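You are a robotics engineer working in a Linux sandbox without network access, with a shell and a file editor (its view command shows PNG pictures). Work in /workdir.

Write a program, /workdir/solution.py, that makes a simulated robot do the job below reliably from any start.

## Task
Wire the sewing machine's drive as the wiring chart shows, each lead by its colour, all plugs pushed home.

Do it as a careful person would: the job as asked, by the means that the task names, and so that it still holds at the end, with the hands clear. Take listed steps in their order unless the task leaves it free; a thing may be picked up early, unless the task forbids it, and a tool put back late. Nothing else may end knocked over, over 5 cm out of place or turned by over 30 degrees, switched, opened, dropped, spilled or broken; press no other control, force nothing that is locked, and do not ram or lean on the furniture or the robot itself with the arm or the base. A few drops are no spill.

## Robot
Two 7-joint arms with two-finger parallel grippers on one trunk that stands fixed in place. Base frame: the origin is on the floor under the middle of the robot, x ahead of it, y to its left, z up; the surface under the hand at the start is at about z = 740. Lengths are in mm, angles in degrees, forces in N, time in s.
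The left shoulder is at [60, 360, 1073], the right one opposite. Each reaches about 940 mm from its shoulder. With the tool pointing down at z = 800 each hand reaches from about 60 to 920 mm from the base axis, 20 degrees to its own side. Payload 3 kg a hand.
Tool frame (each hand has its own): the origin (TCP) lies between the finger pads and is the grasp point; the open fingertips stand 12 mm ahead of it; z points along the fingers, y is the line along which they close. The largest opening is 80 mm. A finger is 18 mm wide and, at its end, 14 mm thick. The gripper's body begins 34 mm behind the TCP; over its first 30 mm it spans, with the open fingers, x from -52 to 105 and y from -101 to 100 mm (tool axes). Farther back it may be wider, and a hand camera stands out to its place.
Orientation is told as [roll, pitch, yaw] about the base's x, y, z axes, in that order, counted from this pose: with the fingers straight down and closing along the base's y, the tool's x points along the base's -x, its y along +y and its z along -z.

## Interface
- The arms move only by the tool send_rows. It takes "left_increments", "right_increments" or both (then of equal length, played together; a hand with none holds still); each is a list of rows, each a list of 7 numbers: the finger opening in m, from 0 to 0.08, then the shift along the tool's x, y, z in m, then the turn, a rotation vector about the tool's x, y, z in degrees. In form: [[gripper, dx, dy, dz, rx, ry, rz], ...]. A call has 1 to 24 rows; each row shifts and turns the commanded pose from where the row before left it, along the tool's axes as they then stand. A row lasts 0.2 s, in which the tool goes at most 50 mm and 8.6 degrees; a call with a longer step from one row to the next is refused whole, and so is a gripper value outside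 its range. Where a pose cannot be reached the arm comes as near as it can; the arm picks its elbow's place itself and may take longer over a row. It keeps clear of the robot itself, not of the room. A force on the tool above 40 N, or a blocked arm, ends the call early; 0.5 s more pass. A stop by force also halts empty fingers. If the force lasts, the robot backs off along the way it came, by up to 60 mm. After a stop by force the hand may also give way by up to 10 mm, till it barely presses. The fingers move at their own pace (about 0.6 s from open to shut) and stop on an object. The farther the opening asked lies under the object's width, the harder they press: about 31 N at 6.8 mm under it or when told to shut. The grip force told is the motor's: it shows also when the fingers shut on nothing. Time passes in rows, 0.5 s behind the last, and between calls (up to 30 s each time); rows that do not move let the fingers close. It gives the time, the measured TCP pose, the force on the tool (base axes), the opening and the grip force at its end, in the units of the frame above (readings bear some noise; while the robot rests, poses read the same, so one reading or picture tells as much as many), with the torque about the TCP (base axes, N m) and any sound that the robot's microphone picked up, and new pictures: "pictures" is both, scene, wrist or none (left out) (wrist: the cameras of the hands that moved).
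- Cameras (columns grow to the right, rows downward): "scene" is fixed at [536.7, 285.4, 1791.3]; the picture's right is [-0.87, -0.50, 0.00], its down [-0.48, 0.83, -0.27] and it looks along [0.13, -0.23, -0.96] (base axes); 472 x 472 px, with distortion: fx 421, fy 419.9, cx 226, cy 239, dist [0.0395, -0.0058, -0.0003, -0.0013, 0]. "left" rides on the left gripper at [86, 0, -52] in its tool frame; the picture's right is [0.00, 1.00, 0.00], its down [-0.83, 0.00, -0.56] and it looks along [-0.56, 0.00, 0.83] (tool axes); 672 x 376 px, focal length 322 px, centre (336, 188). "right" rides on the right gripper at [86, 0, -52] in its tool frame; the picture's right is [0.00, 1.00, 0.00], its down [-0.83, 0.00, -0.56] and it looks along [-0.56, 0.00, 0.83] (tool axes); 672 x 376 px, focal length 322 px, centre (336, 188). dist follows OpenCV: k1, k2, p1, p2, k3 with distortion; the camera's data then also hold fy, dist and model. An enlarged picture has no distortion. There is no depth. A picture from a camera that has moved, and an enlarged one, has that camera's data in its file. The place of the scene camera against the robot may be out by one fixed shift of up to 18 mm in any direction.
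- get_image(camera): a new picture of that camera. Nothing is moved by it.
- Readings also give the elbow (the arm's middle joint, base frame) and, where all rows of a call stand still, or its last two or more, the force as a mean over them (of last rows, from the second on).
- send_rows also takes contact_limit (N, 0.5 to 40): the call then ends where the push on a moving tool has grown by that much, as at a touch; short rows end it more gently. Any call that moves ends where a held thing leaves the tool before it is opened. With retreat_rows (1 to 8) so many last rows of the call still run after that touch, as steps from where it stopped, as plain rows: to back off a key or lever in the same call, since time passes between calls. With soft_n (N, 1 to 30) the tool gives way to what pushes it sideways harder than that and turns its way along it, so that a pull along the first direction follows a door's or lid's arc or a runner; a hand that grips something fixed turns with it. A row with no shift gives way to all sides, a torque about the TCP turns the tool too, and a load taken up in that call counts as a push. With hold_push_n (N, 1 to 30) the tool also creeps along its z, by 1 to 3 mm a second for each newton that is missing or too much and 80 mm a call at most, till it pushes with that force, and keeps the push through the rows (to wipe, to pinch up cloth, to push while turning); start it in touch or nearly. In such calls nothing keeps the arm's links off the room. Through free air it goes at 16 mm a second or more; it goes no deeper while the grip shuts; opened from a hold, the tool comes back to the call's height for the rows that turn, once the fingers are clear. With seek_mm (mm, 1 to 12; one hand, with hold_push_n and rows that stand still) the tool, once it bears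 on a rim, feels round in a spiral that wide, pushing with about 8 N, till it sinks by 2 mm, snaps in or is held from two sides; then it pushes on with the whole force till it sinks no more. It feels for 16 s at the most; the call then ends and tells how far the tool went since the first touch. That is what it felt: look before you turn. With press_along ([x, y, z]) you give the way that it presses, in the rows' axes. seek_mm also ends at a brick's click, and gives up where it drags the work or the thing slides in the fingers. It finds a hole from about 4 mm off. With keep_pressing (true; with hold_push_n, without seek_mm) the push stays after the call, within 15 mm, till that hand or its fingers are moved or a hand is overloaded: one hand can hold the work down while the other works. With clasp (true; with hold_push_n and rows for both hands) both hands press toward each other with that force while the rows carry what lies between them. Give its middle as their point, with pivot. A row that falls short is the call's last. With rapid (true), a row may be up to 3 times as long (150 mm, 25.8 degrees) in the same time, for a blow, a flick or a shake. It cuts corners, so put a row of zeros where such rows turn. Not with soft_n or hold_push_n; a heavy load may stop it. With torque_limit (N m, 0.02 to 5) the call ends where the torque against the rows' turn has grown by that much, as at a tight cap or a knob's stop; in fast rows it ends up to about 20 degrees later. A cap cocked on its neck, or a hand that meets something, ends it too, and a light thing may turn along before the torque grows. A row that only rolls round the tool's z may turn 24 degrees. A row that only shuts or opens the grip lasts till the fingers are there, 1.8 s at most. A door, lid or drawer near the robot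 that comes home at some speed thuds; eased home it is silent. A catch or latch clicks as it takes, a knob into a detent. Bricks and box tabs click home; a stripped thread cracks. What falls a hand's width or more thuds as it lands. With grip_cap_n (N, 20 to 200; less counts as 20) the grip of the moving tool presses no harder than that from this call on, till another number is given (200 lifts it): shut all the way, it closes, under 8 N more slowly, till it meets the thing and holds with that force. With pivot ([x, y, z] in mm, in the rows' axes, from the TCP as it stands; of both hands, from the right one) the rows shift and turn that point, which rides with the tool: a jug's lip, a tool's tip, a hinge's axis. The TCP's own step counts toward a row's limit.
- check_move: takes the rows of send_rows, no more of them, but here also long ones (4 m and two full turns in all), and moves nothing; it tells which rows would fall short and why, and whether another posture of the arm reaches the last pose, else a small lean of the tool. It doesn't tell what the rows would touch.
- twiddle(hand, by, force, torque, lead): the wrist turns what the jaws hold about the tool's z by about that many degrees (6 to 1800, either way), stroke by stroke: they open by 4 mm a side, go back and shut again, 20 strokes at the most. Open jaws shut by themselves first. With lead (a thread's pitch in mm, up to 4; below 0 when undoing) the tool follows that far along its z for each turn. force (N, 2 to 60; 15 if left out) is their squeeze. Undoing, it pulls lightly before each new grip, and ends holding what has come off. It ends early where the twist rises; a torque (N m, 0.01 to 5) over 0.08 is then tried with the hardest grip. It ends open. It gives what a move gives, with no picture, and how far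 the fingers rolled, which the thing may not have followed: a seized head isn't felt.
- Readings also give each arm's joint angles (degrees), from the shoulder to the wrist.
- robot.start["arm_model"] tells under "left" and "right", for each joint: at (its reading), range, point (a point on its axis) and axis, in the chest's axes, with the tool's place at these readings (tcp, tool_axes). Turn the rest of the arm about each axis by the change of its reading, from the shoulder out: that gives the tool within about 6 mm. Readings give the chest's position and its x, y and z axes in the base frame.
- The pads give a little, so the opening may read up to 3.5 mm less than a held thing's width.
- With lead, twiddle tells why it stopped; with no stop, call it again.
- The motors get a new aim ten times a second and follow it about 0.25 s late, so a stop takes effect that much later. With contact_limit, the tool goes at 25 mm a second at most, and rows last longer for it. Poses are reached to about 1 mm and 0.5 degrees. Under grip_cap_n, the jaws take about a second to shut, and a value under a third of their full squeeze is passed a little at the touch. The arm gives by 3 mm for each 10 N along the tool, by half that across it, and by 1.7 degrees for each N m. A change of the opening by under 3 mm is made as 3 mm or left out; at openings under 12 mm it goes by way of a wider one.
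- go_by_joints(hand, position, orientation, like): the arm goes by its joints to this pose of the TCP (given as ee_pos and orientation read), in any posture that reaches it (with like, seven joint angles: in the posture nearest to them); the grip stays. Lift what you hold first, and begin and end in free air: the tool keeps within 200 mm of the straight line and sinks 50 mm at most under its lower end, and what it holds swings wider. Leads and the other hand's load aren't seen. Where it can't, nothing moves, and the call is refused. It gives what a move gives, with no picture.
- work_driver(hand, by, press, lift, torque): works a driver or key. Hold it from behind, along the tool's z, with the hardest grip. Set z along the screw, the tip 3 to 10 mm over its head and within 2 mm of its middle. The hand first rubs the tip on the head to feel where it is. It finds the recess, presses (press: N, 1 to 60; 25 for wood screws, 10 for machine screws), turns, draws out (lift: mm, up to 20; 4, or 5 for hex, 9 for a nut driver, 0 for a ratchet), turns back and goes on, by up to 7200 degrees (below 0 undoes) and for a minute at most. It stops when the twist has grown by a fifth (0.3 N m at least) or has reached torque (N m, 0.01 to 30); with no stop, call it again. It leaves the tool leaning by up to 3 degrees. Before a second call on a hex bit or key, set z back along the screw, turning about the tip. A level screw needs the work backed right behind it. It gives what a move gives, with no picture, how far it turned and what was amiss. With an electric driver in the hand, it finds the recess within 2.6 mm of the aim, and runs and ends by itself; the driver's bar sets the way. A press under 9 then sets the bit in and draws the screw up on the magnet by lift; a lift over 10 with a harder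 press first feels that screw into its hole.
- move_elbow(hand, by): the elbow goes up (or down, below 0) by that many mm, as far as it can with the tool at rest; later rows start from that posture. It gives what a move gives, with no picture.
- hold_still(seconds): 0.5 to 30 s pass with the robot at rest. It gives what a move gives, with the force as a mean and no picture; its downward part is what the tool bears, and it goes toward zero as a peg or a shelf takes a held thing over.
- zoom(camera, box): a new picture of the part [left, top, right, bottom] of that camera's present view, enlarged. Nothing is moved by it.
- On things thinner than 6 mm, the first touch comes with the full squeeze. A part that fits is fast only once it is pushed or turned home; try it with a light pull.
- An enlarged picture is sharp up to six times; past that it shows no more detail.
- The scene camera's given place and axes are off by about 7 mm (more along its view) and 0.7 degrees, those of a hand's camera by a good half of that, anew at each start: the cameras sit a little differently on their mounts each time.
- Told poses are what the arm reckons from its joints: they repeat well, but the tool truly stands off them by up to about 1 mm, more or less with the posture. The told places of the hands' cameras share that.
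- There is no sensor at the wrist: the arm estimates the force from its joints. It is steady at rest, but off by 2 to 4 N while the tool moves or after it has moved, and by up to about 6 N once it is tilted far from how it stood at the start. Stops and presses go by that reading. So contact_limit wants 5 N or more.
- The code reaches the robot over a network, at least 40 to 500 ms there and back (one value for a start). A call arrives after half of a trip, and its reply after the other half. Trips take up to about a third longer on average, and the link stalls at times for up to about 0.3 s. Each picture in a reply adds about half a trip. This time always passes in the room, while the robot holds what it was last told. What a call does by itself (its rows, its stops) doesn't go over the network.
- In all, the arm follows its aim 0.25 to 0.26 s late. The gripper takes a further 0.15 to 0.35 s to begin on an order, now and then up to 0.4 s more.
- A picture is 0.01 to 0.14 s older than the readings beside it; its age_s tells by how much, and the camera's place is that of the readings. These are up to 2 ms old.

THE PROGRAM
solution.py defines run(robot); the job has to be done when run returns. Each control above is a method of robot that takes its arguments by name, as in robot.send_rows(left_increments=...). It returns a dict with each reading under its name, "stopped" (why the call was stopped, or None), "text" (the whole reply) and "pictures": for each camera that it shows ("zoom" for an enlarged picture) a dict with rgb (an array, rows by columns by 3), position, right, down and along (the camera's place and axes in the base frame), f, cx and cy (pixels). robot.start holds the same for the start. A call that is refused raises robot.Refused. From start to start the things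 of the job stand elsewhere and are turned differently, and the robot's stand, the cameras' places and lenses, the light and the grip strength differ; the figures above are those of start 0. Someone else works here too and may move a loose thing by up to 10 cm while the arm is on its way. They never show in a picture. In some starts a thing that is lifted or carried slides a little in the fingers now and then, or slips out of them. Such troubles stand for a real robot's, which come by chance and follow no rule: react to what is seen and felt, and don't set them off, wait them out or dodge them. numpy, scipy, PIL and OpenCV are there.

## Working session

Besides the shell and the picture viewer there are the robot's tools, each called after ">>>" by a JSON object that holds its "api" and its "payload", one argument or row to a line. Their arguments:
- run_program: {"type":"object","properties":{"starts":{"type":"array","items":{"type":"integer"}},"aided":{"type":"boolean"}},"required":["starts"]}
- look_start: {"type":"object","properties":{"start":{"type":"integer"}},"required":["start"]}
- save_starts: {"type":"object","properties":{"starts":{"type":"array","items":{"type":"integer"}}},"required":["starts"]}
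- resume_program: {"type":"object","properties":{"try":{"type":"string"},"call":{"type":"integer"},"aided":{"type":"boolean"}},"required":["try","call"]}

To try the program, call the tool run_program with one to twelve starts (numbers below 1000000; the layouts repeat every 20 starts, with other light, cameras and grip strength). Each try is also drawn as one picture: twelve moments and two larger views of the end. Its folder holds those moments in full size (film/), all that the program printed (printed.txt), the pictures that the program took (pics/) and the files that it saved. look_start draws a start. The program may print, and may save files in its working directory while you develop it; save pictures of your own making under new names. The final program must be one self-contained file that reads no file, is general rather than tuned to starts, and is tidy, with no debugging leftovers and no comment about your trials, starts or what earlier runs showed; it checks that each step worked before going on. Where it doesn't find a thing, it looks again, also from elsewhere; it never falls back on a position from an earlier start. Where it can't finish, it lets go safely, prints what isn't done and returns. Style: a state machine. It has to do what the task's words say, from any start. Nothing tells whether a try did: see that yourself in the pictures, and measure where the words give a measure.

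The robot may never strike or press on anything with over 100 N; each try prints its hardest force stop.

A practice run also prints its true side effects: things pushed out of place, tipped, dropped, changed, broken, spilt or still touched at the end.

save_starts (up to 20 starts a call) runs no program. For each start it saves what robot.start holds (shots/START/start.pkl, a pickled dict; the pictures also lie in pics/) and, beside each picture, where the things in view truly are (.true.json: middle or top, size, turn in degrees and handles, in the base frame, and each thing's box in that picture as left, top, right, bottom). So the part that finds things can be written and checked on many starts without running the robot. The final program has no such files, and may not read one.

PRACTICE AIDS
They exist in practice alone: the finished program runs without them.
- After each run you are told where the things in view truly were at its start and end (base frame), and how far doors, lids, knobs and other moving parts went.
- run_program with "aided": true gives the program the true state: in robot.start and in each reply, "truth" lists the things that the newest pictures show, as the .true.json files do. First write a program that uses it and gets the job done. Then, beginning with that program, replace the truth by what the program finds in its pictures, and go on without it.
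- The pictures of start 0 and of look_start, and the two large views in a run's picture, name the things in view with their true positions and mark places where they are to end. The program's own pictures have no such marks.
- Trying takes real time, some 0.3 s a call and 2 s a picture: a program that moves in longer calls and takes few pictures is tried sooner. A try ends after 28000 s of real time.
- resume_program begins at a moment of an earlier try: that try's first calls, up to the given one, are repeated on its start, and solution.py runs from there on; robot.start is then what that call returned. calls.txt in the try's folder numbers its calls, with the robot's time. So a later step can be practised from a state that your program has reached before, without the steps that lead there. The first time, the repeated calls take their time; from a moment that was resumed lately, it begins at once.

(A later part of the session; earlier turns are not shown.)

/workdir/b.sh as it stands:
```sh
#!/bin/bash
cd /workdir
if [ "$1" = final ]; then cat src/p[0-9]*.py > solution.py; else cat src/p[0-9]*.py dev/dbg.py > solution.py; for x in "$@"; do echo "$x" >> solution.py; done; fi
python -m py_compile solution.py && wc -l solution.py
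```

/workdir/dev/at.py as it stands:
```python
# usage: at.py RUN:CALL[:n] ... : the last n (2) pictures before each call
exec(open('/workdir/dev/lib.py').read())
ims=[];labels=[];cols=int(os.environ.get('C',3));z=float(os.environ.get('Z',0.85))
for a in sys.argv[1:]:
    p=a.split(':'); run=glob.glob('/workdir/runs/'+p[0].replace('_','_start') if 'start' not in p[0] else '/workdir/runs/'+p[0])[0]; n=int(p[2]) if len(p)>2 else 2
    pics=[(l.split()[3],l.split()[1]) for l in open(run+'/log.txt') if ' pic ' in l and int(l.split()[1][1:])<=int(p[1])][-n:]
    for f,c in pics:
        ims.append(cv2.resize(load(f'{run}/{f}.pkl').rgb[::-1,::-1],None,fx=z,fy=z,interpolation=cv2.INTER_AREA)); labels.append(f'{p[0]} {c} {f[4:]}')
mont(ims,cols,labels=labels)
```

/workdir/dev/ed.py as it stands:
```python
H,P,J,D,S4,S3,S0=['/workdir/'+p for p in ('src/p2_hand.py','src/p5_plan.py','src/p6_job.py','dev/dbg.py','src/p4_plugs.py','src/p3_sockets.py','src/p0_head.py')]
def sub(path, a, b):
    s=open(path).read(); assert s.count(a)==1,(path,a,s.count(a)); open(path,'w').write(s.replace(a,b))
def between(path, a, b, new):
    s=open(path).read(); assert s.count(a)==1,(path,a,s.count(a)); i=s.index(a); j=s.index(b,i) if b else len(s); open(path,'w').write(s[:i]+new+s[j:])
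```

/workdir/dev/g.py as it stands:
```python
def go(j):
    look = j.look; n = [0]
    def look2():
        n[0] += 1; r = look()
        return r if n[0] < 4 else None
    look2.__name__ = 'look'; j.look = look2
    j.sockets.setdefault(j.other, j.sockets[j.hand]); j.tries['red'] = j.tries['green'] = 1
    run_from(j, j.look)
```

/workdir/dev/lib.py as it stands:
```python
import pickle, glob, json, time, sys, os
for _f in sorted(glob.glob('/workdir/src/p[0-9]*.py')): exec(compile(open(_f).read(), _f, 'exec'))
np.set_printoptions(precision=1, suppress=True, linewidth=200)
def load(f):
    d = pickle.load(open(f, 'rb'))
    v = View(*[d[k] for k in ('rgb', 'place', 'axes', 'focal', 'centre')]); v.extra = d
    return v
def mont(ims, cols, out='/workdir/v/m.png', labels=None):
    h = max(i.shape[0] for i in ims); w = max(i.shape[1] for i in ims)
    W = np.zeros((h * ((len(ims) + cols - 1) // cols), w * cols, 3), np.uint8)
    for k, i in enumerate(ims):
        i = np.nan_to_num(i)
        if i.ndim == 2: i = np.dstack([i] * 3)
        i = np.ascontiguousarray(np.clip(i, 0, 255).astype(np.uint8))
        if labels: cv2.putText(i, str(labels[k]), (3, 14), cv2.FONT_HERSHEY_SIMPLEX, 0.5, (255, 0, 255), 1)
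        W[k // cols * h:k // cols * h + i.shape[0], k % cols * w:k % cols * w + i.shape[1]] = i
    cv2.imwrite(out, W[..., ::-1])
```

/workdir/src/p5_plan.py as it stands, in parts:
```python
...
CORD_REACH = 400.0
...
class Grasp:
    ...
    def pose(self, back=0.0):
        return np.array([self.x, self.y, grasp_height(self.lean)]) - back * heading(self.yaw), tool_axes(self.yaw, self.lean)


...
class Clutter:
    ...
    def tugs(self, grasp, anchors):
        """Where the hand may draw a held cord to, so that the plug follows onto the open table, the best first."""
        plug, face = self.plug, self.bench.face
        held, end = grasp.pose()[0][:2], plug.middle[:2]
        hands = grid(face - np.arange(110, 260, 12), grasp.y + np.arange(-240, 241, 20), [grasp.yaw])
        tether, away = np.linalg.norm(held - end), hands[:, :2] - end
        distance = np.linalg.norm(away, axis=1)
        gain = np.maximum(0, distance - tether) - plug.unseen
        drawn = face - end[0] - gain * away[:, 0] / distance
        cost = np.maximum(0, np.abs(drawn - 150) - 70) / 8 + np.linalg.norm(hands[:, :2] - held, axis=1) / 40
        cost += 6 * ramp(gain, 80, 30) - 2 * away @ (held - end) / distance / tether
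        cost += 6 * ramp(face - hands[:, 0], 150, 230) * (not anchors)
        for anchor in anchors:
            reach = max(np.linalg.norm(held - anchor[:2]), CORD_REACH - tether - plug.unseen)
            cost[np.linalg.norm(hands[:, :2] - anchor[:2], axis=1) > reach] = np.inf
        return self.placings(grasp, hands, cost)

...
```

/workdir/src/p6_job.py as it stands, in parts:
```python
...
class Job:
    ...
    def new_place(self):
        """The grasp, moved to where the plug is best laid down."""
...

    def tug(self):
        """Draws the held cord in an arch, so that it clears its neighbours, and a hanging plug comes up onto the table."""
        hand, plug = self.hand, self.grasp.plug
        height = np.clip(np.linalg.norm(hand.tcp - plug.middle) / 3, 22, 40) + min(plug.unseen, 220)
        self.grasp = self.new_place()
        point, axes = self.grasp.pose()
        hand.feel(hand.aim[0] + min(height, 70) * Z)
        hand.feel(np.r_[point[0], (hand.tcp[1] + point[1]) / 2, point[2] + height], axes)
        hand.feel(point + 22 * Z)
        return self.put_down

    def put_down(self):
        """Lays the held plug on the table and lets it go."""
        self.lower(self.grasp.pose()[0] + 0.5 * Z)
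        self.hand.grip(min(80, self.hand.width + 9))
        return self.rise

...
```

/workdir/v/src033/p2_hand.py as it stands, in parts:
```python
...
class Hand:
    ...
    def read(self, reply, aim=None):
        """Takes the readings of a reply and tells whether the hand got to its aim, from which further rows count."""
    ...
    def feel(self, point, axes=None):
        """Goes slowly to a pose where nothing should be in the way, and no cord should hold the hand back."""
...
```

View /workdir/v/m.png

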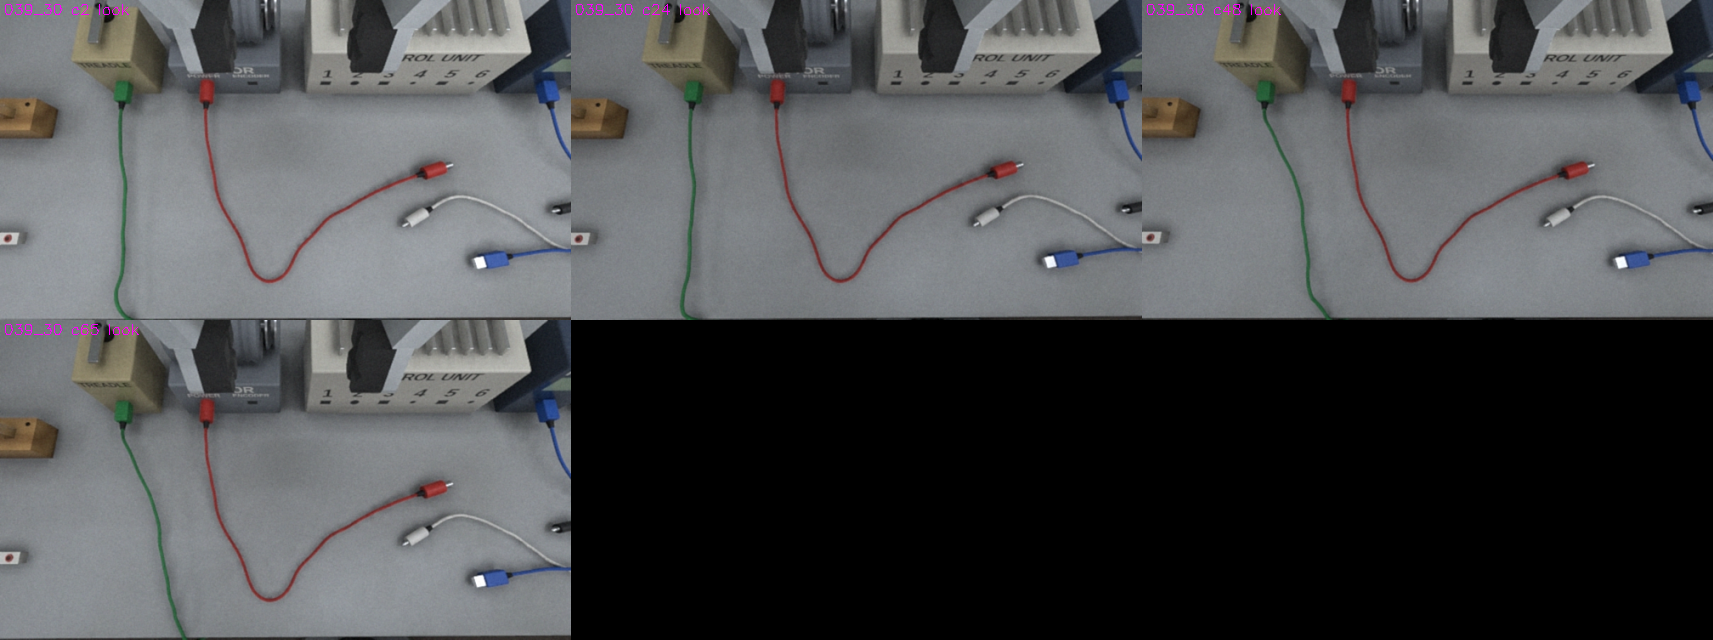

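```bash
cd /workdir && python - <<'E'
exec(open('/workdir/dev/ed.py').read())
between(J,"    def tug(self):","    def put_down(self):",'''    def tug(self):
        """Draws the held cord in an arch, so that it clears its neighbours, and a hanging plug comes up onto the table."""
        hand, plug, start = self.hand, self.grasp.plug, self.hand.aim[0]
        height = np.clip(np.linalg.norm(start - plug.middle) / 3, 22, 40) + min(plug.unseen, 40)
        self.grasp = self.new_place()
        point, axes = self.grasp.pose()
        for share in 0.2, 0.8:
            hand.feel(start + share * (point - start) + height * Z, axes)
        hand.feel(point + 22 * Z)
        return self.put_down

''')
sub(P,"reach = max(np.linalg.norm(held - anchor[:2]), CORD_REACH - tether - plug.unseen)","reach = max(np.linalg.norm(held - anchor[:2]) - 20, CORD_REACH - tether - plug.unseen)")
E
python dev/mkres.py 033_start30 386 dev/g.py
```

```text
1571 solution.py
```

>>> {"api": "resume_program", "payload": {
  "try": "033_start30",
  "call": 386,
  "aided": true
}}

```text
start 30: the program ran to its end; ended at 807 s after 71 calls; force stops 0; side effects: drive yellow lead a on the floor; drive yellow lead b on the floor; picture: runs/040_start30/film.png
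truly, at the start (base frame, mm): red lead middle [573.0, 264.0, 743.0]; red plug middle [594.0, 121.0, 749.0], turned 1.0 degrees; red plug middle [558.0, 120.0, 749.0], turned 1.0 degrees; yellow lead middle [468.0, 343.0, 743.0]; yellow plug middle [504.0, 203.0, 747.0], turned 7.0 degrees; yellow plug middle [468.0, 198.0, 747.0], turned 7.0 degrees; green lead middle [367.0, 245.0, 742.0]; green plug middle [420.0, 111.0, 747.0], turned 14.0 degrees; green plug middle [385.0, 102.0, 747.0], turned 14.0 degrees; blue lead middle [582.0, -154.0, 743.0]; blue plug middle [608.0, -13.0, 747.0], turned -2.0 degrees; blue plug middle [572.0, -9.0, 747.0], turned -3.0 degrees; black lead middle [525.0, -191.0, 744.0]; black plug middle [488.0, -52.0, 746.0], turned 23.0 degrees; black plug middle [457.0, -68.0, 746.0], turned 27.0 degrees; white lead middle [465.0, 2.0, 743.0]
truly, at the end (base frame, mm): red lead middle [482.0, 255.0, 747.0]; red plug middle [632.0, 355.0, 774.0], turned 90.0 degrees; red plug middle [531.0, 54.0, 749.0], turned 18.0 degrees; yellow lead middle [290.0, 229.0, 4.0]; green lead middle [417.0, 398.0, 711.0]; green plug middle [632.0, 464.0, 774.0], turned 92.0 degrees; green plug middle [326.0, 372.0, 520.0], turned -100.0 degrees; blue lead middle [476.0, -156.0, 750.0]; blue plug middle [632.0, -97.0, 774.0], turned -90.0 degrees; blue plug middle [418.0, -5.0, 747.0], turned 9.0 degrees; black lead middle [525.0, -260.0, 748.0]; black plug middle [631.0, -198.0, 774.0], turned -90.0 degrees; black plug middle [481.0, -116.0, 747.0], turned 11.0 degrees; white lead middle [490.0, -130.0, 750.0]; white plug middle [631.0, -285.0, 774.0], turned -90.0 degrees; white plug middle [469.0, 83.0, 747.0], turned 30.0 degrees
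END t=807 vacant ['1', 'encoder', '2', '3', '4', '5', '6'] troubles 0
```

```bash
cd /workdir && grep -E "grasp|NOTE|PRINT" runs/040_start30/log.txt | cut -c1-150;  C=3 Z=0.85 python dev/at.py 040_30:100:6
```

```text
 661.8 c2   grasp green(338.0 418.8 230 m0.00) CORD (356 441 230) sk0 ln10 op36 c8.6 None cpu 0.6
 678.1 c9   NOTE took w 3.2 dz 0.2 tug
 692.3 c15   NOTE spot CORD (522 241 230) sk0 ln10 op36 c21.8 w 3.2
 710.5 c25   grasp green(338.1 381.8 230 m0.00) CORD (375 417 205) sk0 ln10 op36 c9.3 None cpu 0.7
 727.4 c32   NOTE took w 3.0 dz 0.1 tug
 739.8 c38   NOTE spot CORD (510 257 205) sk0 ln10 op36 c25.8 w 3.0
 758.8 c48   grasp green(342.0 349.7 235 m0.00) CORD (358 373 235) sk0 ln10 op36 c8.6 None cpu 0.5
 775.5 c55   NOTE took w 3.2 dz 0.0 tug
 788.7 c61   NOTE spot CORD (522 213 235) sk0 ln10 op36 c21.7 w 3.0
```

View /workdir/v/m.png

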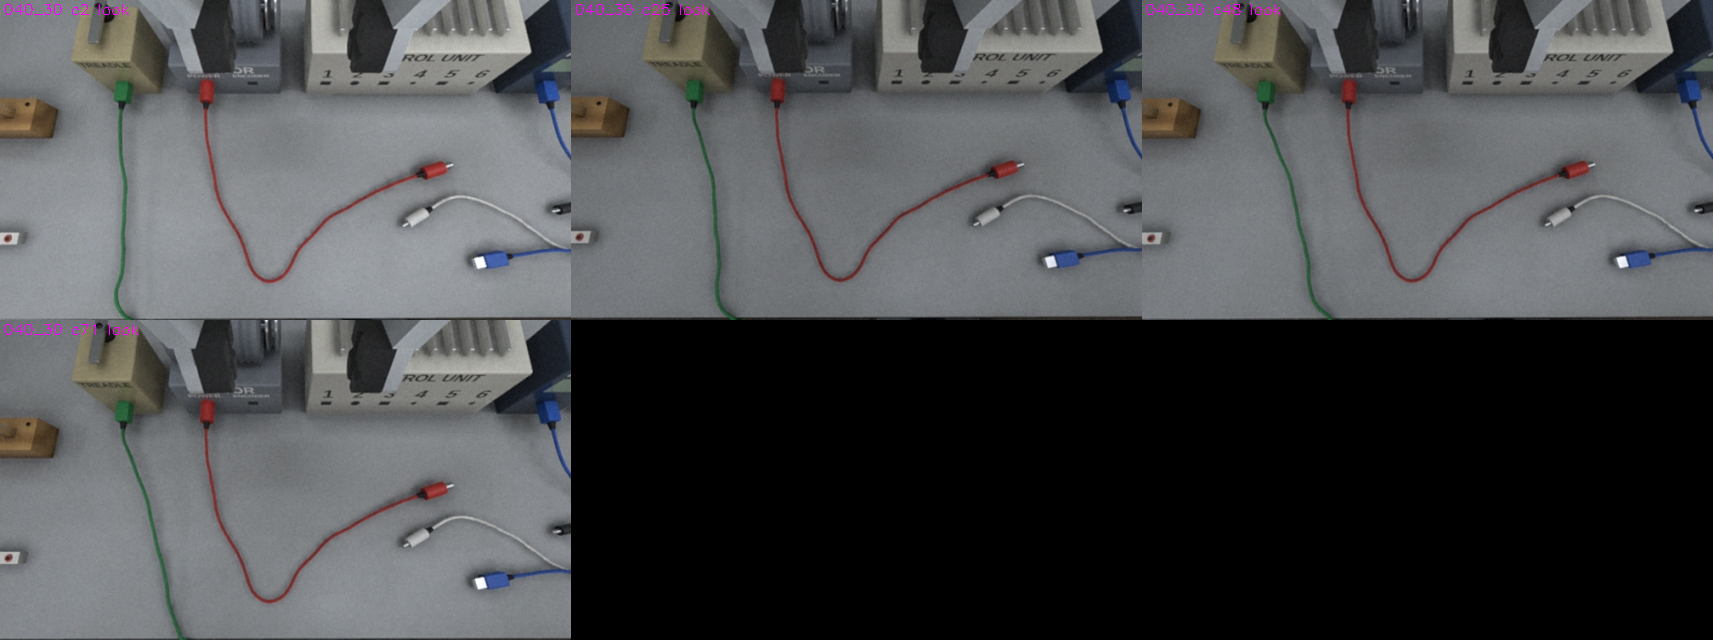

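```bash
cd /workdir && python - <<'E'
exec(open('/workdir/dev/ed.py').read())
between(J,"    def tug(self):","    def put_down(self):",'''    def tug(self):
        """Draws the held cord in an arch, so that it clears its neighbours, and a hanging plug comes up onto the table."""
        hand, self.grasp = self.hand, self.new_place()
        point, axes = self.grasp.pose()
        hand.feel(hand.aim[0] + 28 * Z)
        hand.feel(np.r_[point[0], hand.aim[0][1], point[2] + 40 + min(self.grasp.plug.unseen, 170)], axes)
        hand.feel(point + 22 * Z)
        return self.put_down

''')
E
python dev/mkres.py 033_start30 386 dev/g.py
```

```text
1569 solution.py
```

>>> {"api": "resume_program", "payload": {
  "try": "033_start30",
  "call": 386,
  "aided": true
}}

```text
start 30: the program ran to its end; ended at 793 s after 69 calls; force stops 0; side effects: drive yellow lead a on the floor; drive yellow lead b on the floor; picture: runs/041_start30/film.png
truly, at the start (base frame, mm): red lead middle [573.0, 264.0, 743.0]; red plug middle [594.0, 121.0, 749.0], turned 1.0 degrees; red plug middle [558.0, 120.0, 749.0], turned 1.0 degrees; yellow lead middle [468.0, 343.0, 743.0]; yellow plug middle [504.0, 203.0, 747.0], turned 7.0 degrees; yellow plug middle [468.0, 198.0, 747.0], turned 7.0 degrees; green lead middle [367.0, 245.0, 742.0]; green plug middle [420.0, 111.0, 747.0], turned 14.0 degrees; green plug middle [385.0, 102.0, 747.0], turned 14.0 degrees; blue lead middle [582.0, -154.0, 743.0]; blue plug middle [608.0, -13.0, 747.0], turned -2.0 degrees; blue plug middle [572.0, -9.0, 747.0], turned -3.0 degrees; black lead middle [525.0, -191.0, 744.0]; black plug middle [488.0, -52.0, 746.0], turned 23.0 degrees; black plug middle [457.0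, -68.0, 746.0], turned 27.0 degrees; white lead middle [465.0, 2.0, 743.0]
truly, at the end (base frame, mm): red lead middle [501.0, 271.0, 753.0]; red plug middle [632.0, 355.0, 774.0], turned 90.0 degrees; red plug middle [632.0, 159.0, 774.0], turned 90.0 degrees; green lead middle [504.0, 346.0, 762.0]; green plug middle [632.0, 465.0, 774.0], turned 90.0 degrees; green plug middle [379.0, 418.0, 747.0], turned 28.0 degrees; blue lead middle [476.0, -156.0, 750.0]; blue plug middle [632.0, -97.0, 774.0], turned -90.0 degrees; blue plug middle [418.0, -5.0, 747.0], turned 9.0 degrees; black lead middle [525.0, -260.0, 748.0]; black plug middle [631.0, -198.0, 774.0], turned -90.0 degrees; black plug middle [481.0, -116.0, 747.0], turned 11.0 degrees; white lead middle [490.0, -130.0, 750.0]; white plug middle [631.0, -285.0, 774.0], turned -90.0 degrees; white plug middle [469.0, 83.0, 747.0], turned 30.0 degrees; square mast middle [600.0, 605.0, 856.0], turned -90.0 degrees
END t=793 vacant ['1', 'encoder', '3', '4', '5', '6'] troubles 0
```

```bash
cd /workdir && grep -E "grasp|NOTE|PRINT" runs/041_start30/log.txt | cut -c1-150;  C=3 Z=0.85 python dev/at.py 041_30:200:6
```

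```text
 661.8 c2   grasp green(338.0 418.8 230 m0.00) CORD (356 441 230) sk0 ln10 op36 c8.6 None cpu 0.7
 679.3 c9   NOTE took w 3.4 dz 0.0 tug
 703.3 c15   NOTE spot CORD (522 241 230) sk0 ln10 op36 c21.8 w 3.4
 721.7 c25   grasp red(529.9 52.3 -72 m0.86) BEHIND (527 61 -72) sk0 ln30 op24 c0.4 2 cpu 0.7
 737.2 c34   NOTE took w 16.6 dz 0.2 carry
 759.4 c49   NOTE face hold 6.7 enter
 763.2 c50   NOTE enter n1 [ 7.9  0.2 -0. ] 
 769.7 c57   NOTE push_home n7 [13.1  0.2 -0.3] snap
 784.8 c65   grasp -> change_hands cpu 0.6
```

View /workdir/v/m.png

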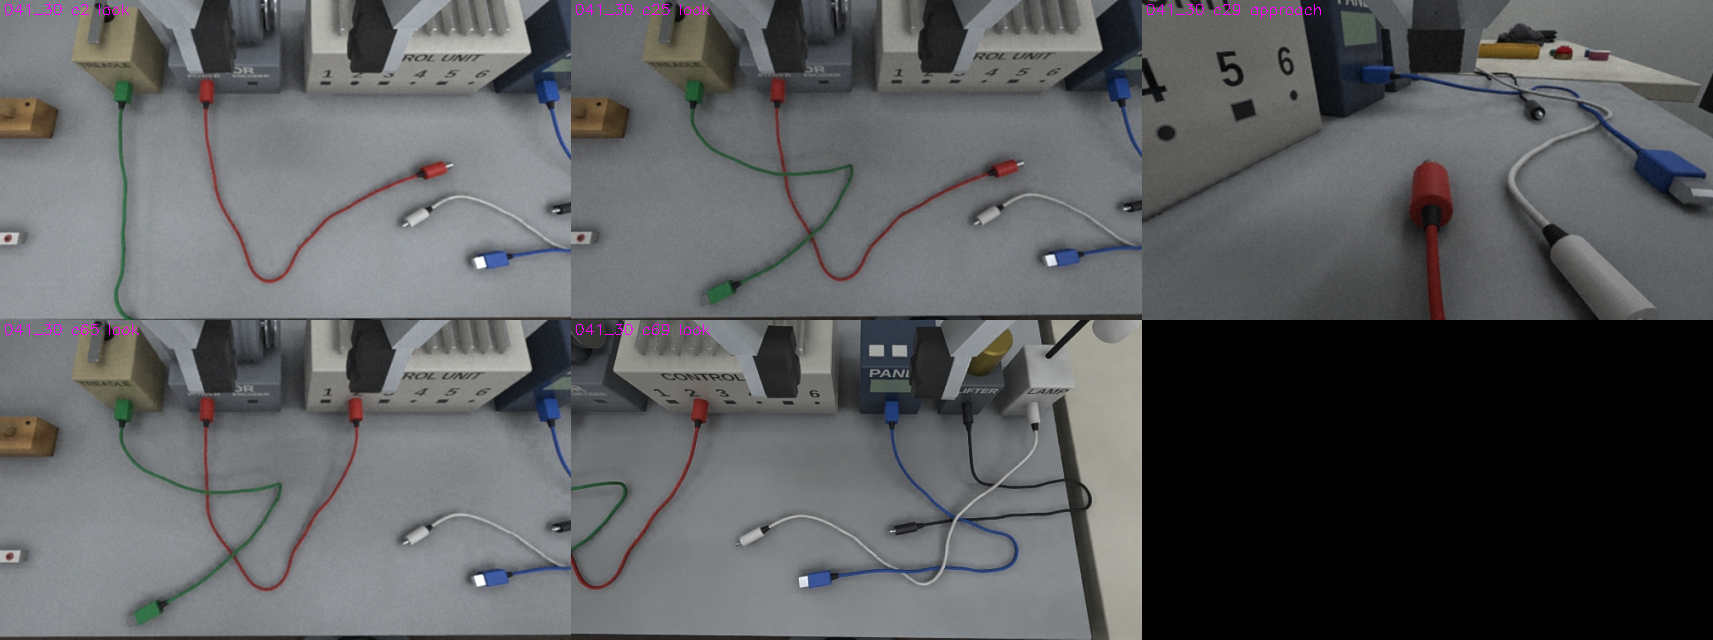

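```bash
cd /workdir && cp -r src v/src042 && ./b.sh
```

```text
1569 solution.py
```

>>> {"api": "run_program", "payload": {
  "starts": [64,50,58,51,57,41,42,43,46,47,48,49]
}}

```text
start 64: the program ran to its end; ended at 1236 s after 741 calls; force stops 0; side effects: none; picture: runs/042_start64/film.png
truly, at the start (base frame, mm): red lead middle [614.0, 191.0, 743.0]; red plug middle [606.0, 45.0, 749.0], turned -21.0 degrees; red plug middle [572.0, 58.0, 749.0], turned -21.0 degrees; yellow lead middle [521.0, 187.0, 743.0]; yellow plug middle [468.0, 53.0, 747.0], turned -29.0 degrees; yellow plug middle [436.0, 70.0, 747.0], turned -29.0 degrees; green lead middle [421.0, 297.0, 743.0]; green plug middle [442.0, 154.0, 747.0], turned 1.0 degrees; green plug middle [406.0, 153.0, 747.0], turned 1.0 degrees; blue lead middle [514.0, -188.0, 744.0]; blue plug middle [581.0, -60.0, 747.0], turned -20.0 degrees; blue plug middle [548.0, -48.0, 747.0], turned -20.0 degrees; black lead middle [482.0, -206.0, 745.0]; black plug middle [491.0, -62.0, 746.0], turned -3.0 degrees; black plug middle [464.0, -68.0, 746.0], turned -3.0 degrees; white lead middle [425.0, -243.0, 743.0]
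truly, at the end (base frame, mm): red lead middle [499.0, 206.0, 753.0]; red plug middle [632.0, 305.0, 774.0], turned 90.0 degrees; red plug middle [632.0, 109.0, 774.0], turned 89.0 degrees; yellow lead middle [492.0, 196.0, 755.0]; yellow plug middle [632.0, 245.0, 774.0], turned 90.0 degrees; yellow plug middle [632.0, 148.0, 774.0], turned 90.0 degrees; green lead middle [526.0, 243.0, 756.0]; green plug middle [632.0, 415.0, 774.0], turned 91.0 degrees; green plug middle [632.0, 70.0, 774.0], turned 89.0 degrees; blue lead middle [494.0, -79.0, 753.0]; blue plug middle [633.0, -147.0, 774.0], turned -90.0 degrees; blue plug middle [632.0, -8.0, 774.0], turned -89.0 degrees; black lead middle [511.0, -107.0, 756.0]; black plug middle [631.0, -248.0, 774.0], turned -90.0 degrees; black plug middle [631.0, 31.0, 774.0], turned -90.0 degrees; white lead middle [511.0, -190.0, 755.0]
END t=1235 vacant [] tries 17 troubles 0

start 50: the program ran to its end; ended at 1081 s after 624 calls; force stops 0; side effects: none; picture: runs/042_start50/film.png
truly, at the start (base frame, mm): red lead middle [573.0, 264.0, 743.0]; red plug middle [594.0, 121.0, 749.0], turned 1.0 degrees; red plug middle [558.0, 120.0, 749.0], turned 1.0 degrees; yellow lead middle [468.0, 342.0, 743.0]; yellow plug middle [504.0, 203.0, 747.0], turned 7.0 degrees; yellow plug middle [468.0, 198.0, 747.0], turned 7.0 degrees; green lead middle [367.0, 245.0, 742.0]; green plug middle [420.0, 111.0, 747.0], turned 14.0 degrees; green plug middle [385.0, 102.0, 747.0], turned 14.0 degrees; blue lead middle [582.0, -154.0, 743.0]; blue plug middle [608.0, -14.0, 747.0], turned -2.0 degrees; blue plug middle [572.0, -9.0, 747.0], turned -3.0 degrees; black lead middle [525.0, -191.0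, 744.0]; black plug middle [488.0, -52.0, 746.0], turned 23.0 degrees; black plug middle [457.0, -68.0, 746.0], turned 27.0 degrees; white lead middle [465.0, 2.0, 743.0]
truly, at the end (base frame, mm): red lead middle [502.0, 254.0, 756.0]; red plug middle [632.0, 355.0, 774.0], turned 90.0 degrees; red plug middle [632.0, 159.0, 775.0], turned 91.0 degrees; yellow lead middle [492.0, 247.0, 754.0]; yellow plug middle [632.0, 295.0, 774.0], turned 90.0 degrees; yellow plug middle [632.0, 197.0, 774.0], turned 90.0 degrees; green lead middle [589.0, 262.0, 765.0]; green plug middle [632.0, 465.0, 774.0], turned 92.0 degrees; green plug middle [632.0, 119.0, 774.0], turned 90.0 degrees; blue lead middle [494.0, -29.0, 754.0]; blue plug middle [632.0, -97.0, 774.0], turned -90.0 degrees; blue plug middle [632.0, 41.0, 774.0], turned -89.0 degrees; black lead middle [510.0, -61.0, 755.0]; black plug middle [631.0, -198.0, 774.0], turned -90.0 degrees; black plug middle [631.0, 80.0, 774.0], turned -90.0 degrees; white lead middle [515.0, -131.0, 756.0]
END t=1081 vacant [] tries 15 troubles 0

start 58: the program ran to its end; ended at 1178 s after 697 calls; force stops 0; side effects: none; picture: runs/042_start58/film.png
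truly, at the start (base frame, mm): red lead middle [541.0, 124.0, 743.0]; red plug middle [541.0, -20.0, 749.0], turned -5.0 degrees; red plug middle [505.0, -17.0, 749.0], turned -5.0 degrees; yellow lead middle [478.0, 306.0, 743.0]; yellow plug middle [514.0, 166.0, 747.0], turned 7.0 degrees; yellow plug middle [478.0, 162.0, 747.0], turned 7.0 degrees; green lead middle [390.0, 170.0, 743.0]; green plug middle [436.0, 33.0, 747.0], turned 11.0 degrees; green plug middle [401.0, 26.0, 747.0], turned 11.0 degrees; blue lead middle [536.0, -238.0, 743.0]; blue plug middle [580.0, -100.0, 747.0], turned -11.0 degrees; blue plug middle [545.0, -94.0, 747.0], turned -11.0 degrees; black lead middle [475.0, -299.0, 743.0]; black plug middle [501.0, -159.0, 746.0], turned -3.0 degrees; black plug middle [465.0, -157.0, 746.0], turned -3.0 degrees; white lead middle [428.0, -183.0, 743.0]
truly, at the end (base frame, mm): red lead middle [503.0, 156.0, 752.0]; red plug middle [632.0, 255.0, 774.0], turned 90.0 degrees; red plug middle [632.0, 59.0, 774.0], turned 90.0 degrees; yellow lead middle [497.0, 148.0, 757.0]; yellow plug middle [632.0, 97.0, 774.0], turned 90.0 degrees; yellow plug middle [632.0, 195.0, 774.0], turned 90.0 degrees; green lead middle [525.0, 192.0, 757.0]; green plug middle [632.0, 365.0, 774.0], turned 91.0 degrees; green plug middle [632.0, 19.0, 774.0], turned 90.0 degrees; blue lead middle [494.0, -129.0, 753.0]; blue plug middle [632.0, -197.0, 774.0], turned -90.0 degrees; blue plug middle [632.0, -59.0, 774.0], turned -89.0 degrees; black lead middle [510.0, -160.0, 756.0]; black plug middle [631.0, -298.0, 774.0], turned -90.0 degrees; black plug middle [631.0, -20.0, 774.0], turned -90.0 degrees; white lead middle [538.0, -189.0, 763.0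]
END t=1178 vacant [] tries 19 troubles 3

start 51: the program ran to its end; ended at 1214 s after 731 calls; force stops 0; side effects: none; picture: runs/042_start51/film.png
truly, at the start (base frame, mm): red lead middle [575.0, 266.0, 743.0]; red plug middle [612.0, 127.0, 749.0], turned 8.0 degrees; red plug middle [577.0, 122.0, 749.0], turned 8.0 degrees; yellow lead middle [524.0, 118.0, 743.0]; yellow plug middle [519.0, -28.0, 747.0], turned -17.0 degrees; yellow plug middle [485.0, -17.0, 747.0], turned -17.0 degrees; green lead middle [371.0, 140.0, 742.0]; green plug middle [436.0, 11.0, 747.0], turned 19.0 degrees; green plug middle [402.0, -1.0, 747.0], turned 19.0 degrees; blue lead middle [613.0, -299.0, 743.0]; blue plug middle [597.0, -153.0, 747.0], turned 26.0 degrees; blue plug middle [564.0, -169.0, 747.0], turned 26.0 degrees; black lead middle [526.0, -187.0, 743.0]; black plug middle [594.0, -60.0, 746.0], turned -4.0 degrees; black plug middle [559.0, -58.0, 746.0], turned -4.0 degrees; white lead middle [446.0, -264.0, 743.0]
truly, at the end (base frame, mm): red lead middle [503.0, 125.0, 754.0]; red plug middle [632.0, 205.0, 774.0], turned 90.0 degrees; red plug middle [632.0, 8.0, 774.0], turned 90.0 degrees; yellow lead middle [497.0, 72.0, 753.0]; yellow plug middle [632.0, 145.0, 774.0], turned 90.0 degrees; yellow plug middle [632.0, 48.0, 774.0], turned 89.0 degrees; green lead middle [524.0, 133.0, 757.0]; green plug middle [632.0, 315.0, 774.0], turned 91.0 degrees; green plug middle [632.0, -31.0, 774.0], turned 90.0 degrees; blue lead middle [499.0, -197.0, 752.0]; blue plug middle [632.0, -247.0, 774.0], turned -91.0 degrees; blue plug middle [632.0, -108.0, 774.0], turned -90.0 degrees; black lead middle [516.0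, -197.0, 756.0]; black plug middle [631.0, -348.0, 774.0], turned -90.0 degrees; black plug middle [631.0, -70.0, 774.0], turned -90.0 degrees; white lead middle [512.0, -292.0, 754.0]
END t=1214 vacant [] tries 18 troubles 0

start 57: the program ran to its end; ended at 1093 s after 602 calls; force stops 0; side effects: none; picture: runs/042_start57/film.png
truly, at the start (base frame, mm): red lead middle [477.0, 154.0, 743.0]; red plug middle [546.0, 28.0, 749.0], turned 21.0 degrees; red plug middle [513.0, 14.0, 749.0], turned 21.0 degrees; yellow lead middle [398.0, 114.0, 743.0]; yellow plug middle [446.0, -25.0, 747.0], turned 15.0 degrees; yellow plug middle [410.0, -27.0, 747.0], turned 8.0 degrees; green lead middle [303.0, 191.0, 741.0]; green plug middle [365.0, 69.0, 747.0], turned 21.0 degrees; green plug middle [340.0, 47.0, 747.0], turned 13.0 degrees; blue lead middle [500.0, -362.0, 743.0]; blue plug middle [535.0, -222.0, 747.0], turned -7.0 degrees; blue plug middle [499.0, -217.0, 747.0], turned -7.0 degrees; black lead middle [449.0, -273.0, 743.0]; black plug middle [496.0, -138.0, 746.0], turned -12.0 degrees; black plug middle [461.0, -131.0, 746.0], turned -12.0 degrees; white lead middle [313.0, -375.0, 740.0]
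truly, at the end (base frame, mm): red lead middle [450.0, 109.0, 752.0]; red plug middle [582.0, 205.0, 774.0], turned 90.0 degrees; red plug middle [582.0, 9.0, 774.0], turned 90.0 degrees; yellow lead middle [444.0, 115.0, 755.0]; yellow plug middle [582.0, 145.0, 774.0], turned 90.0 degrees; yellow plug middle [582.0, 48.0, 774.0], turned 90.0 degrees; green lead middle [475.0, 143.0, 759.0]; green plug middle [582.0, 315.0, 774.0], turned 91.0 degrees; green plug middle [582.0, -30.0, 774.0], turned 90.0 degrees; blue lead middle [446.0, -194.0, 753.0]; blue plug middle [583.0, -247.0, 774.0], turned -90.0 degrees; blue plug middle [582.0, -108.0, 774.0], turned -90.0 degrees; black lead middle [460.0, -207.0, 756.0]; black plug middle [581.0, -348.0, 774.0], turned -90.0 degrees; black plug middle [581.0, -70.0, 774.0], turned -89.0 degrees; white lead middle [462.0, -291.0, 757.0]
END t=1092 vacant [] tries 14 troubles 1

start 41: the program ran to its end; ended at 1325 s after 912 calls; force stops 0; side effects: none; picture: runs/042_start41/film.png
truly, at the start (base frame, mm): red lead middle [582.0, 222.0, 748.0]; red plug middle [653.0, 98.0, 749.0], turned 21.0 degrees; red plug middle [619.0, 85.0, 749.0], turned 21.0 degrees; yellow lead middle [586.0, 392.0, 743.0]; yellow plug middle [546.0, 254.0, 747.0], turned -23.0 degrees; yellow plug middle [513.0, 268.0, 747.0], turned -23.0 degrees; green lead middle [480.0, 262.0, 743.0]; green plug middle [548.0, 134.0, 747.0], turned 14.0 degrees; green plug middle [513.0, 125.0, 747.0], turned 14.0 degrees; blue lead middle [651.0, -171.0, 743.0]; blue plug middle [642.0, -27.0, 747.0], turned 11.0 degrees; blue plug middle [607.0, -34.0, 747.0], turned 11.0 degrees; black lead middle [549.0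, -153.0, 743.0]; black plug middle [564.0, -12.0, 746.0], turned 1.0 degrees; black plug middle [528.0, -12.0, 746.0], turned 1.0 degrees; white lead middle [450.0, -227.0, 743.0]
truly, at the end (base frame, mm): red lead middle [548.0, 268.0, 753.0]; red plug middle [682.0, 355.0, 774.0], turned 90.0 degrees; red plug middle [682.0, 159.0, 774.0], turned 90.0 degrees; yellow lead middle [543.0, 252.0, 755.0]; yellow plug middle [682.0, 295.0, 774.0], turned 90.0 degrees; yellow plug middle [682.0, 198.0, 774.0], turned 90.0 degrees; green lead middle [577.0, 290.0, 756.0]; green plug middle [682.0, 465.0, 774.0], turned 91.0 degrees; green plug middle [682.0, 120.0, 774.0], turned 89.0 degrees; blue lead middle [545.0, -42.0, 753.0]; blue plug middle [682.0, -97.0, 774.0], turned -90.0 degrees; blue plug middle [682.0, 42.0, 774.0], turned -90.0 degrees; black lead middle [560.0, -56.0, 757.0]; black plug middle [681.0, -198.0, 774.0], turned -90.0 degrees; black plug middle [680.0, 81.0, 774.0], turned -91.0 degrees; white lead middle [560.0, -140.0, 756.0]
END t=1325 vacant [] tries 15 troubles 0

start 42: the program ran to its end; ended at 1134 s after 627 calls; force stops 0; side effects: none; picture: runs/042_start42/film.png
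truly, at the start (base frame, mm): red lead middle [691.0, 337.0, 743.0]; red plug middle [681.0, 193.0, 749.0], turned -11.0 degrees; red plug middle [645.0, 200.0, 749.0], turned -11.0 degrees; yellow lead middle [527.0, 310.0, 743.0]; yellow plug middle [573.0, 182.0, 747.0], turned 2.0 degrees; yellow plug middle [544.0, 162.0, 747.0], turned 20.0 degrees; green lead middle [501.0, 427.0, 745.0]; green plug middle [515.0, 290.0, 747.0], turned -2.0 degrees; green plug middle [487.0, 278.0, 747.0], turned 1.0 degrees; blue lead middle [631.0, -158.0, 743.0]; blue plug middle [666.0, -18.0, 747.0], turned -7.0 degrees; blue plug middle [631.0, -14.0, 747.0], turned -7.0 degrees; black lead middle [573.0, -32.0, 743.0]; black plug middle [662.0, 79.0, 746.0], turned -28.0 degrees; black plug middle [631.0, 97.0, 746.0], turned -34.0 degrees; white lead middle [526.0, -119.0, 744.0]
truly, at the end (base frame, mm): red lead middle [602.0, 305.0, 753.0]; red plug middle [732.0, 405.0, 774.0], turned 90.0 degrees; red plug middle [732.0, 209.0, 774.0], turned 90.0 degrees; yellow lead middle [593.0, 312.0, 755.0]; yellow plug middle [732.0, 345.0, 774.0], turned 90.0 degrees; yellow plug middle [732.0, 248.0, 774.0], turned 90.0 degrees; green lead middle [625.0, 343.0, 759.0]; green plug middle [732.0, 515.0, 774.0], turned 90.0 degrees; green plug middle [732.0, 170.0, 774.0], turned 89.0 degrees; blue lead middle [596.0, 6.0, 752.0]; blue plug middle [732.0, -47.0, 774.0], turned -89.0 degrees; blue plug middle [732.0, 92.0, 774.0], turned -90.0 degrees; black lead middle [610.0, -6.0, 756.0]; black plug middle [731.0, -147.0, 774.0], turned -91.0 degrees; black plug middle [731.0, 131.0, 774.0], turned -90.0 degrees; white lead middle [612.0, -91.0, 757.0]
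END t=1134 vacant [] tries 15 troubles 0

start 43: the program ran to its end; ended at 1264 s after 692 calls; force stops 0; side effects: none; picture: runs/042_start43/film.png
truly, at the start (base frame, mm): red lead middle [573.0, 408.0, 743.0]; red plug middle [606.0, 267.0, 749.0], turned 6.0 degrees; red plug middle [570.0, 263.0, 749.0], turned 6.0 degrees; yellow lead middle [505.0, 235.0, 743.0]; yellow plug middle [565.0, 104.0, 747.0], turned 17.0 degrees; yellow plug middle [531.0, 93.0, 747.0], turned 17.0 degrees; green lead middle [416.0, 422.0, 743.0]; green plug middle [437.0, 280.0, 747.0], turned 1.0 degrees; green plug middle [401.0, 279.0, 747.0], turned 1.0 degrees; blue lead middle [585.0, -205.0, 743.0]; blue plug middle [578.0, -59.0, 747.0], turned 19.0 degrees; blue plug middle [544.0, -71.0, 747.0], turned 19.0 degrees; black lead middle [451.0, -147.0, 744.0]; black plug middle [498.0, -8.0, 746.0], turned -14.0 degrees; black plug middle [465.0, -10.0, 746.0], turned -12.0 degrees; white lead middle [423.0, -38.0, 743.0]
truly, at the end (base frame, mm): red lead middle [500.0, 263.0, 753.0]; red plug middle [632.0, 355.0, 774.0], turned 90.0 degrees; red plug middle [632.0, 159.0, 774.0], turned 90.0 degrees; yellow lead middle [493.0, 244.0, 753.0]; yellow plug middle [632.0, 295.0, 774.0], turned 90.0 degrees; yellow plug middle [632.0, 197.0, 774.0], turned 90.0 degrees; green lead middle [525.0, 292.0, 758.0]; green plug middle [632.0, 465.0, 774.0], turned 91.0 degrees; green plug middle [632.0, 120.0, 774.0], turned 90.0 degrees; blue lead middle [495.0, -42.0, 752.0]; blue plug middle [632.0, -97.0, 774.0], turned -89.0 degrees; blue plug middle [632.0, 41.0, 774.0], turned -89.0 degrees; black lead middle [510.0, -57.0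, 756.0]; black plug middle [631.0, -198.0, 774.0], turned -90.0 degrees; black plug middle [631.0, 80.0, 774.0], turned -90.0 degrees; white lead middle [511.0, -141.0, 757.0]
END t=1264 vacant [] tries 18 troubles 0

start 46: the program ran to its end; ended at 1156 s after 695 calls; force stops 1, the hardest at 40 N; side effects: none; picture: runs/042_start46/film.png
truly, at the start (base frame, mm): red lead middle [640.0, 150.0, 743.0]; red plug middle [604.0, 9.0, 749.0], turned -30.0 degrees; red plug middle [573.0, 27.0, 749.0], turned -30.0 degrees; yellow lead middle [525.0, 142.0, 743.0]; yellow plug middle [498.0, 4.0, 747.0], turned -11.0 degrees; yellow plug middle [462.0, 11.0, 747.0], turned -11.0 degrees; green lead middle [381.0, 206.0, 724.0]; green plug middle [476.0, 103.0, 747.0], turned 36.0 degrees; green plug middle [447.0, 82.0, 747.0], turned 35.0 degrees; blue lead middle [641.0, -237.0, 744.0]; blue plug middle [665.0, -95.0, 747.0], turned -4.0 degrees; blue plug middle [632.0, -93.0, 747.0], turned 8.0 degrees; black lead middle [591.0, -202.0, 744.0]; black plug middle [572.0, -61.0, 746.0], turned 14.0 degrees; black plug middle [537.0, -69.0, 746.0], turned 16.0 degrees; white lead middle [472.0, -254.0, 743.0]
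truly, at the end (base frame, mm): red lead middle [559.0, 152.0, 753.0]; red plug middle [682.0, 255.0, 774.0], turned 90.0 degrees; red plug middle [682.0, 59.0, 774.0], turned 90.0 degrees; yellow lead middle [546.0, 171.0, 755.0]; yellow plug middle [682.0, 195.0, 774.0], turned 90.0 degrees; yellow plug middle [682.0, 97.0, 774.0], turned 90.0 degrees; green lead middle [575.0, 192.0, 758.0]; green plug middle [682.0, 365.0, 774.0], turned 91.0 degrees; green plug middle [682.0, 19.0, 774.0], turned 90.0 degrees; blue lead middle [590.0, -169.0, 757.0]; blue plug middle [682.0, -197.0, 774.0], turned -90.0 degrees; blue plug middle [682.0, -59.0, 774.0], turned -89.0 degrees; black lead middle [606.0, -178.0, 761.0]; black plug middle [681.0, -298.0, 774.0], turned -90.0 degrees; black plug middle [681.0, -20.0, 774.0], turned -90.0 degrees; white lead middle [562.0, -242.0, 755.0]
END t=1156 vacant [] tries 18 troubles 1

start 47: the program ran to its end; ended at 1137 s after 603 calls; force stops 0; side effects: none; picture: runs/042_start47/film.png
truly, at the start (base frame, mm): red lead middle [568.0, 299.0, 743.0]; red plug middle [643.0, 176.0, 749.0], turned 24.0 degrees; red plug middle [610.0, 162.0, 749.0], turned 24.0 degrees; yellow lead middle [479.0, 117.0, 743.0]; yellow plug middle [531.0, -15.0, 747.0], turned 15.0 degrees; yellow plug middle [496.0, -24.0, 747.0], turned 15.0 degrees; green lead middle [441.0, 192.0, 743.0]; green plug middle [478.0, 52.0, 747.0], turned 8.0 degrees; green plug middle [442.0, 48.0, 747.0], turned 8.0 degrees; blue lead middle [589.0, -180.0, 743.0]; blue plug middle [627.0, -40.0, 747.0], turned -8.0 degrees; blue plug middle [592.0, -35.0, 747.0], turned -8.0 degrees; black lead middle [494.0, -291.0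, 744.0]; black plug middle [551.0, -160.0, 746.0], turned -18.0 degrees; black plug middle [515.0, -150.0, 746.0], turned -15.0 degrees; white lead middle [446.0, -239.0, 744.0]
truly, at the end (base frame, mm): red lead middle [550.0, 158.0, 752.0]; red plug middle [682.0, 255.0, 774.0], turned 90.0 degrees; red plug middle [682.0, 59.0, 774.0], turned 90.0 degrees; yellow lead middle [546.0, 167.0, 755.0]; yellow plug middle [682.0, 195.0, 774.0], turned 90.0 degrees; yellow plug middle [682.0, 98.0, 774.0], turned 89.0 degrees; green lead middle [575.0, 193.0, 758.0]; green plug middle [682.0, 365.0, 774.0], turned 90.0 degrees; green plug middle [682.0, 20.0, 774.0], turned 90.0 degrees; blue lead middle [550.0, -152.0, 753.0]; blue plug middle [682.0, -197.0, 774.0], turned -90.0 degrees; blue plug middle [682.0, -59.0, 774.0], turned -89.0 degrees; black lead middle [594.0, -192.0, 764.0]; black plug middle [681.0, -298.0, 774.0], turned -90.0 degrees; black plug middle [681.0, -19.0, 774.0], turned -89.0 degrees; white lead middle [610.0, -210.0, 770.0]
END t=1137 vacant [] tries 15 troubles 0

start 48: the program ran to its end; ended at 1247 s after 610 calls; force stops 0; side effects: none; picture: runs/042_start48/film.png
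truly, at the start (base frame, mm): red lead middle [584.0, 324.0, 743.0]; red plug middle [641.0, 192.0, 749.0], turned 16.0 degrees; red plug middle [606.0, 182.0, 749.0], turned 16.0 degrees; yellow lead middle [502.0, 116.0, 743.0]; yellow plug middle [512.0, -24.0, 747.0], turned 5.0 degrees; yellow plug middle [476.0, -27.0, 747.0], turned 5.0 degrees; green lead middle [426.0, 252.0, 743.0]; green plug middle [467.0, 114.0, 747.0], turned 9.0 degrees; green plug middle [432.0, 108.0, 747.0], turned 9.0 degrees; blue lead middle [662.0, -178.0, 743.0]; blue plug middle [639.0, -33.0, 747.0], turned 34.0 degrees; blue plug middle [610.0, -53.0, 747.0], turned 34.0 degrees; black lead middle [585.0, -295.0, 743.0]; black plug middle [539.0, -160.0, 746.0], turned 26.0 degrees; black plug middle [507.0, -176.0, 746.0], turned 26.0 degrees; white lead middle [463.0, -247.0, 743.0]
truly, at the end (base frame, mm): red lead middle [554.0, 169.0, 754.0]; red plug middle [682.0, 255.0, 774.0], turned 90.0 degrees; red plug middle [682.0, 59.0, 774.0], turned 90.0 degrees; yellow lead middle [558.0, 187.0, 753.0]; yellow plug middle [682.0, 195.0, 774.0], turned 90.0 degrees; yellow plug middle [682.0, 98.0, 774.0], turned 90.0 degrees; green lead middle [577.0, 195.0, 757.0]; green plug middle [682.0, 365.0, 774.0], turned 91.0 degrees; green plug middle [682.0, 20.0, 774.0], turned 90.0 degrees; blue lead middle [545.0, -136.0, 753.0]; blue plug middle [683.0, -197.0, 774.0], turned -90.0 degrees; blue plug middle [683.0, -58.0, 774.0], turned -90.0 degrees; black lead middle [560.0, -155.0, 756.0]; black plug middle [681.0, -298.0, 774.0], turned -90.0 degrees; black plug middle [681.0, -19.0, 774.0], turned -90.0 degrees; white lead middle [562.0, -242.0, 757.0]
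END t=1247 vacant [] tries 15 troubles 0

start 49: the program ran to its end; ended at 1079 s after 676 calls; force stops 0; side effects: none; picture: runs/042_start49/film.png
truly, at the start (base frame, mm): red lead middle [647.0, 232.0, 743.0]; red plug middle [633.0, 88.0, 749.0], turned -13.0 degrees; red plug middle [597.0, 97.0, 749.0], turned -13.0 degrees; yellow lead middle [544.0, 229.0, 743.0]; yellow plug middle [553.0, 85.0, 747.0], turned -4.0 degrees; yellow plug middle [517.0, 88.0, 747.0], turned -4.0 degrees; green lead middle [430.0, 185.0, 743.0]; green plug middle [472.0, 47.0, 747.0], turned 9.0 degrees; green plug middle [436.0, 41.0, 747.0], turned 9.0 degrees; blue lead middle [561.0, -273.0, 743.0]; blue plug middle [653.0, -162.0, 747.0], turned -32.0 degrees; blue plug middle [622.0, -143.0, 747.0], turned -32.0 degrees; black lead middle [636.0, -193.0, 747.0]; black plug middle [601.0, -60.0, 746.0], turned 19.0 degrees; black plug middle [568.0, -71.0, 746.0], turned 19.0 degrees; white lead middle [401.0, -186.0, 736.0]
truly, at the end (base frame, mm): red lead middle [549.0, 160.0, 754.0]; red plug middle [682.0, 255.0, 774.0], turned 90.0 degrees; red plug middle [682.0, 59.0, 774.0], turned 90.0 degrees; yellow lead middle [543.0, 149.0, 754.0]; yellow plug middle [682.0, 195.0, 774.0], turned 90.0 degrees; yellow plug middle [682.0, 98.0, 774.0], turned 90.0 degrees; green lead middle [575.0, 192.0, 758.0]; green plug middle [682.0, 365.0, 774.0], turned 91.0 degrees; green plug middle [682.0, 20.0, 774.0], turned 90.0 degrees; blue lead middle [546.0, -146.0, 754.0]; blue plug middle [683.0, -197.0, 774.0], turned -90.0 degrees; blue plug middle [682.0, -58.0, 774.0], turned -90.0 degrees; black lead middle [558.0, -159.0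, 758.0]; black plug middle [681.0, -297.0, 773.0], turned -91.0 degrees; black plug middle [681.0, -19.0, 774.0], turned -90.0 degrees; white lead middle [561.0, -240.0, 757.0]
END t=1079 vacant [] tries 17 troubles 0
```

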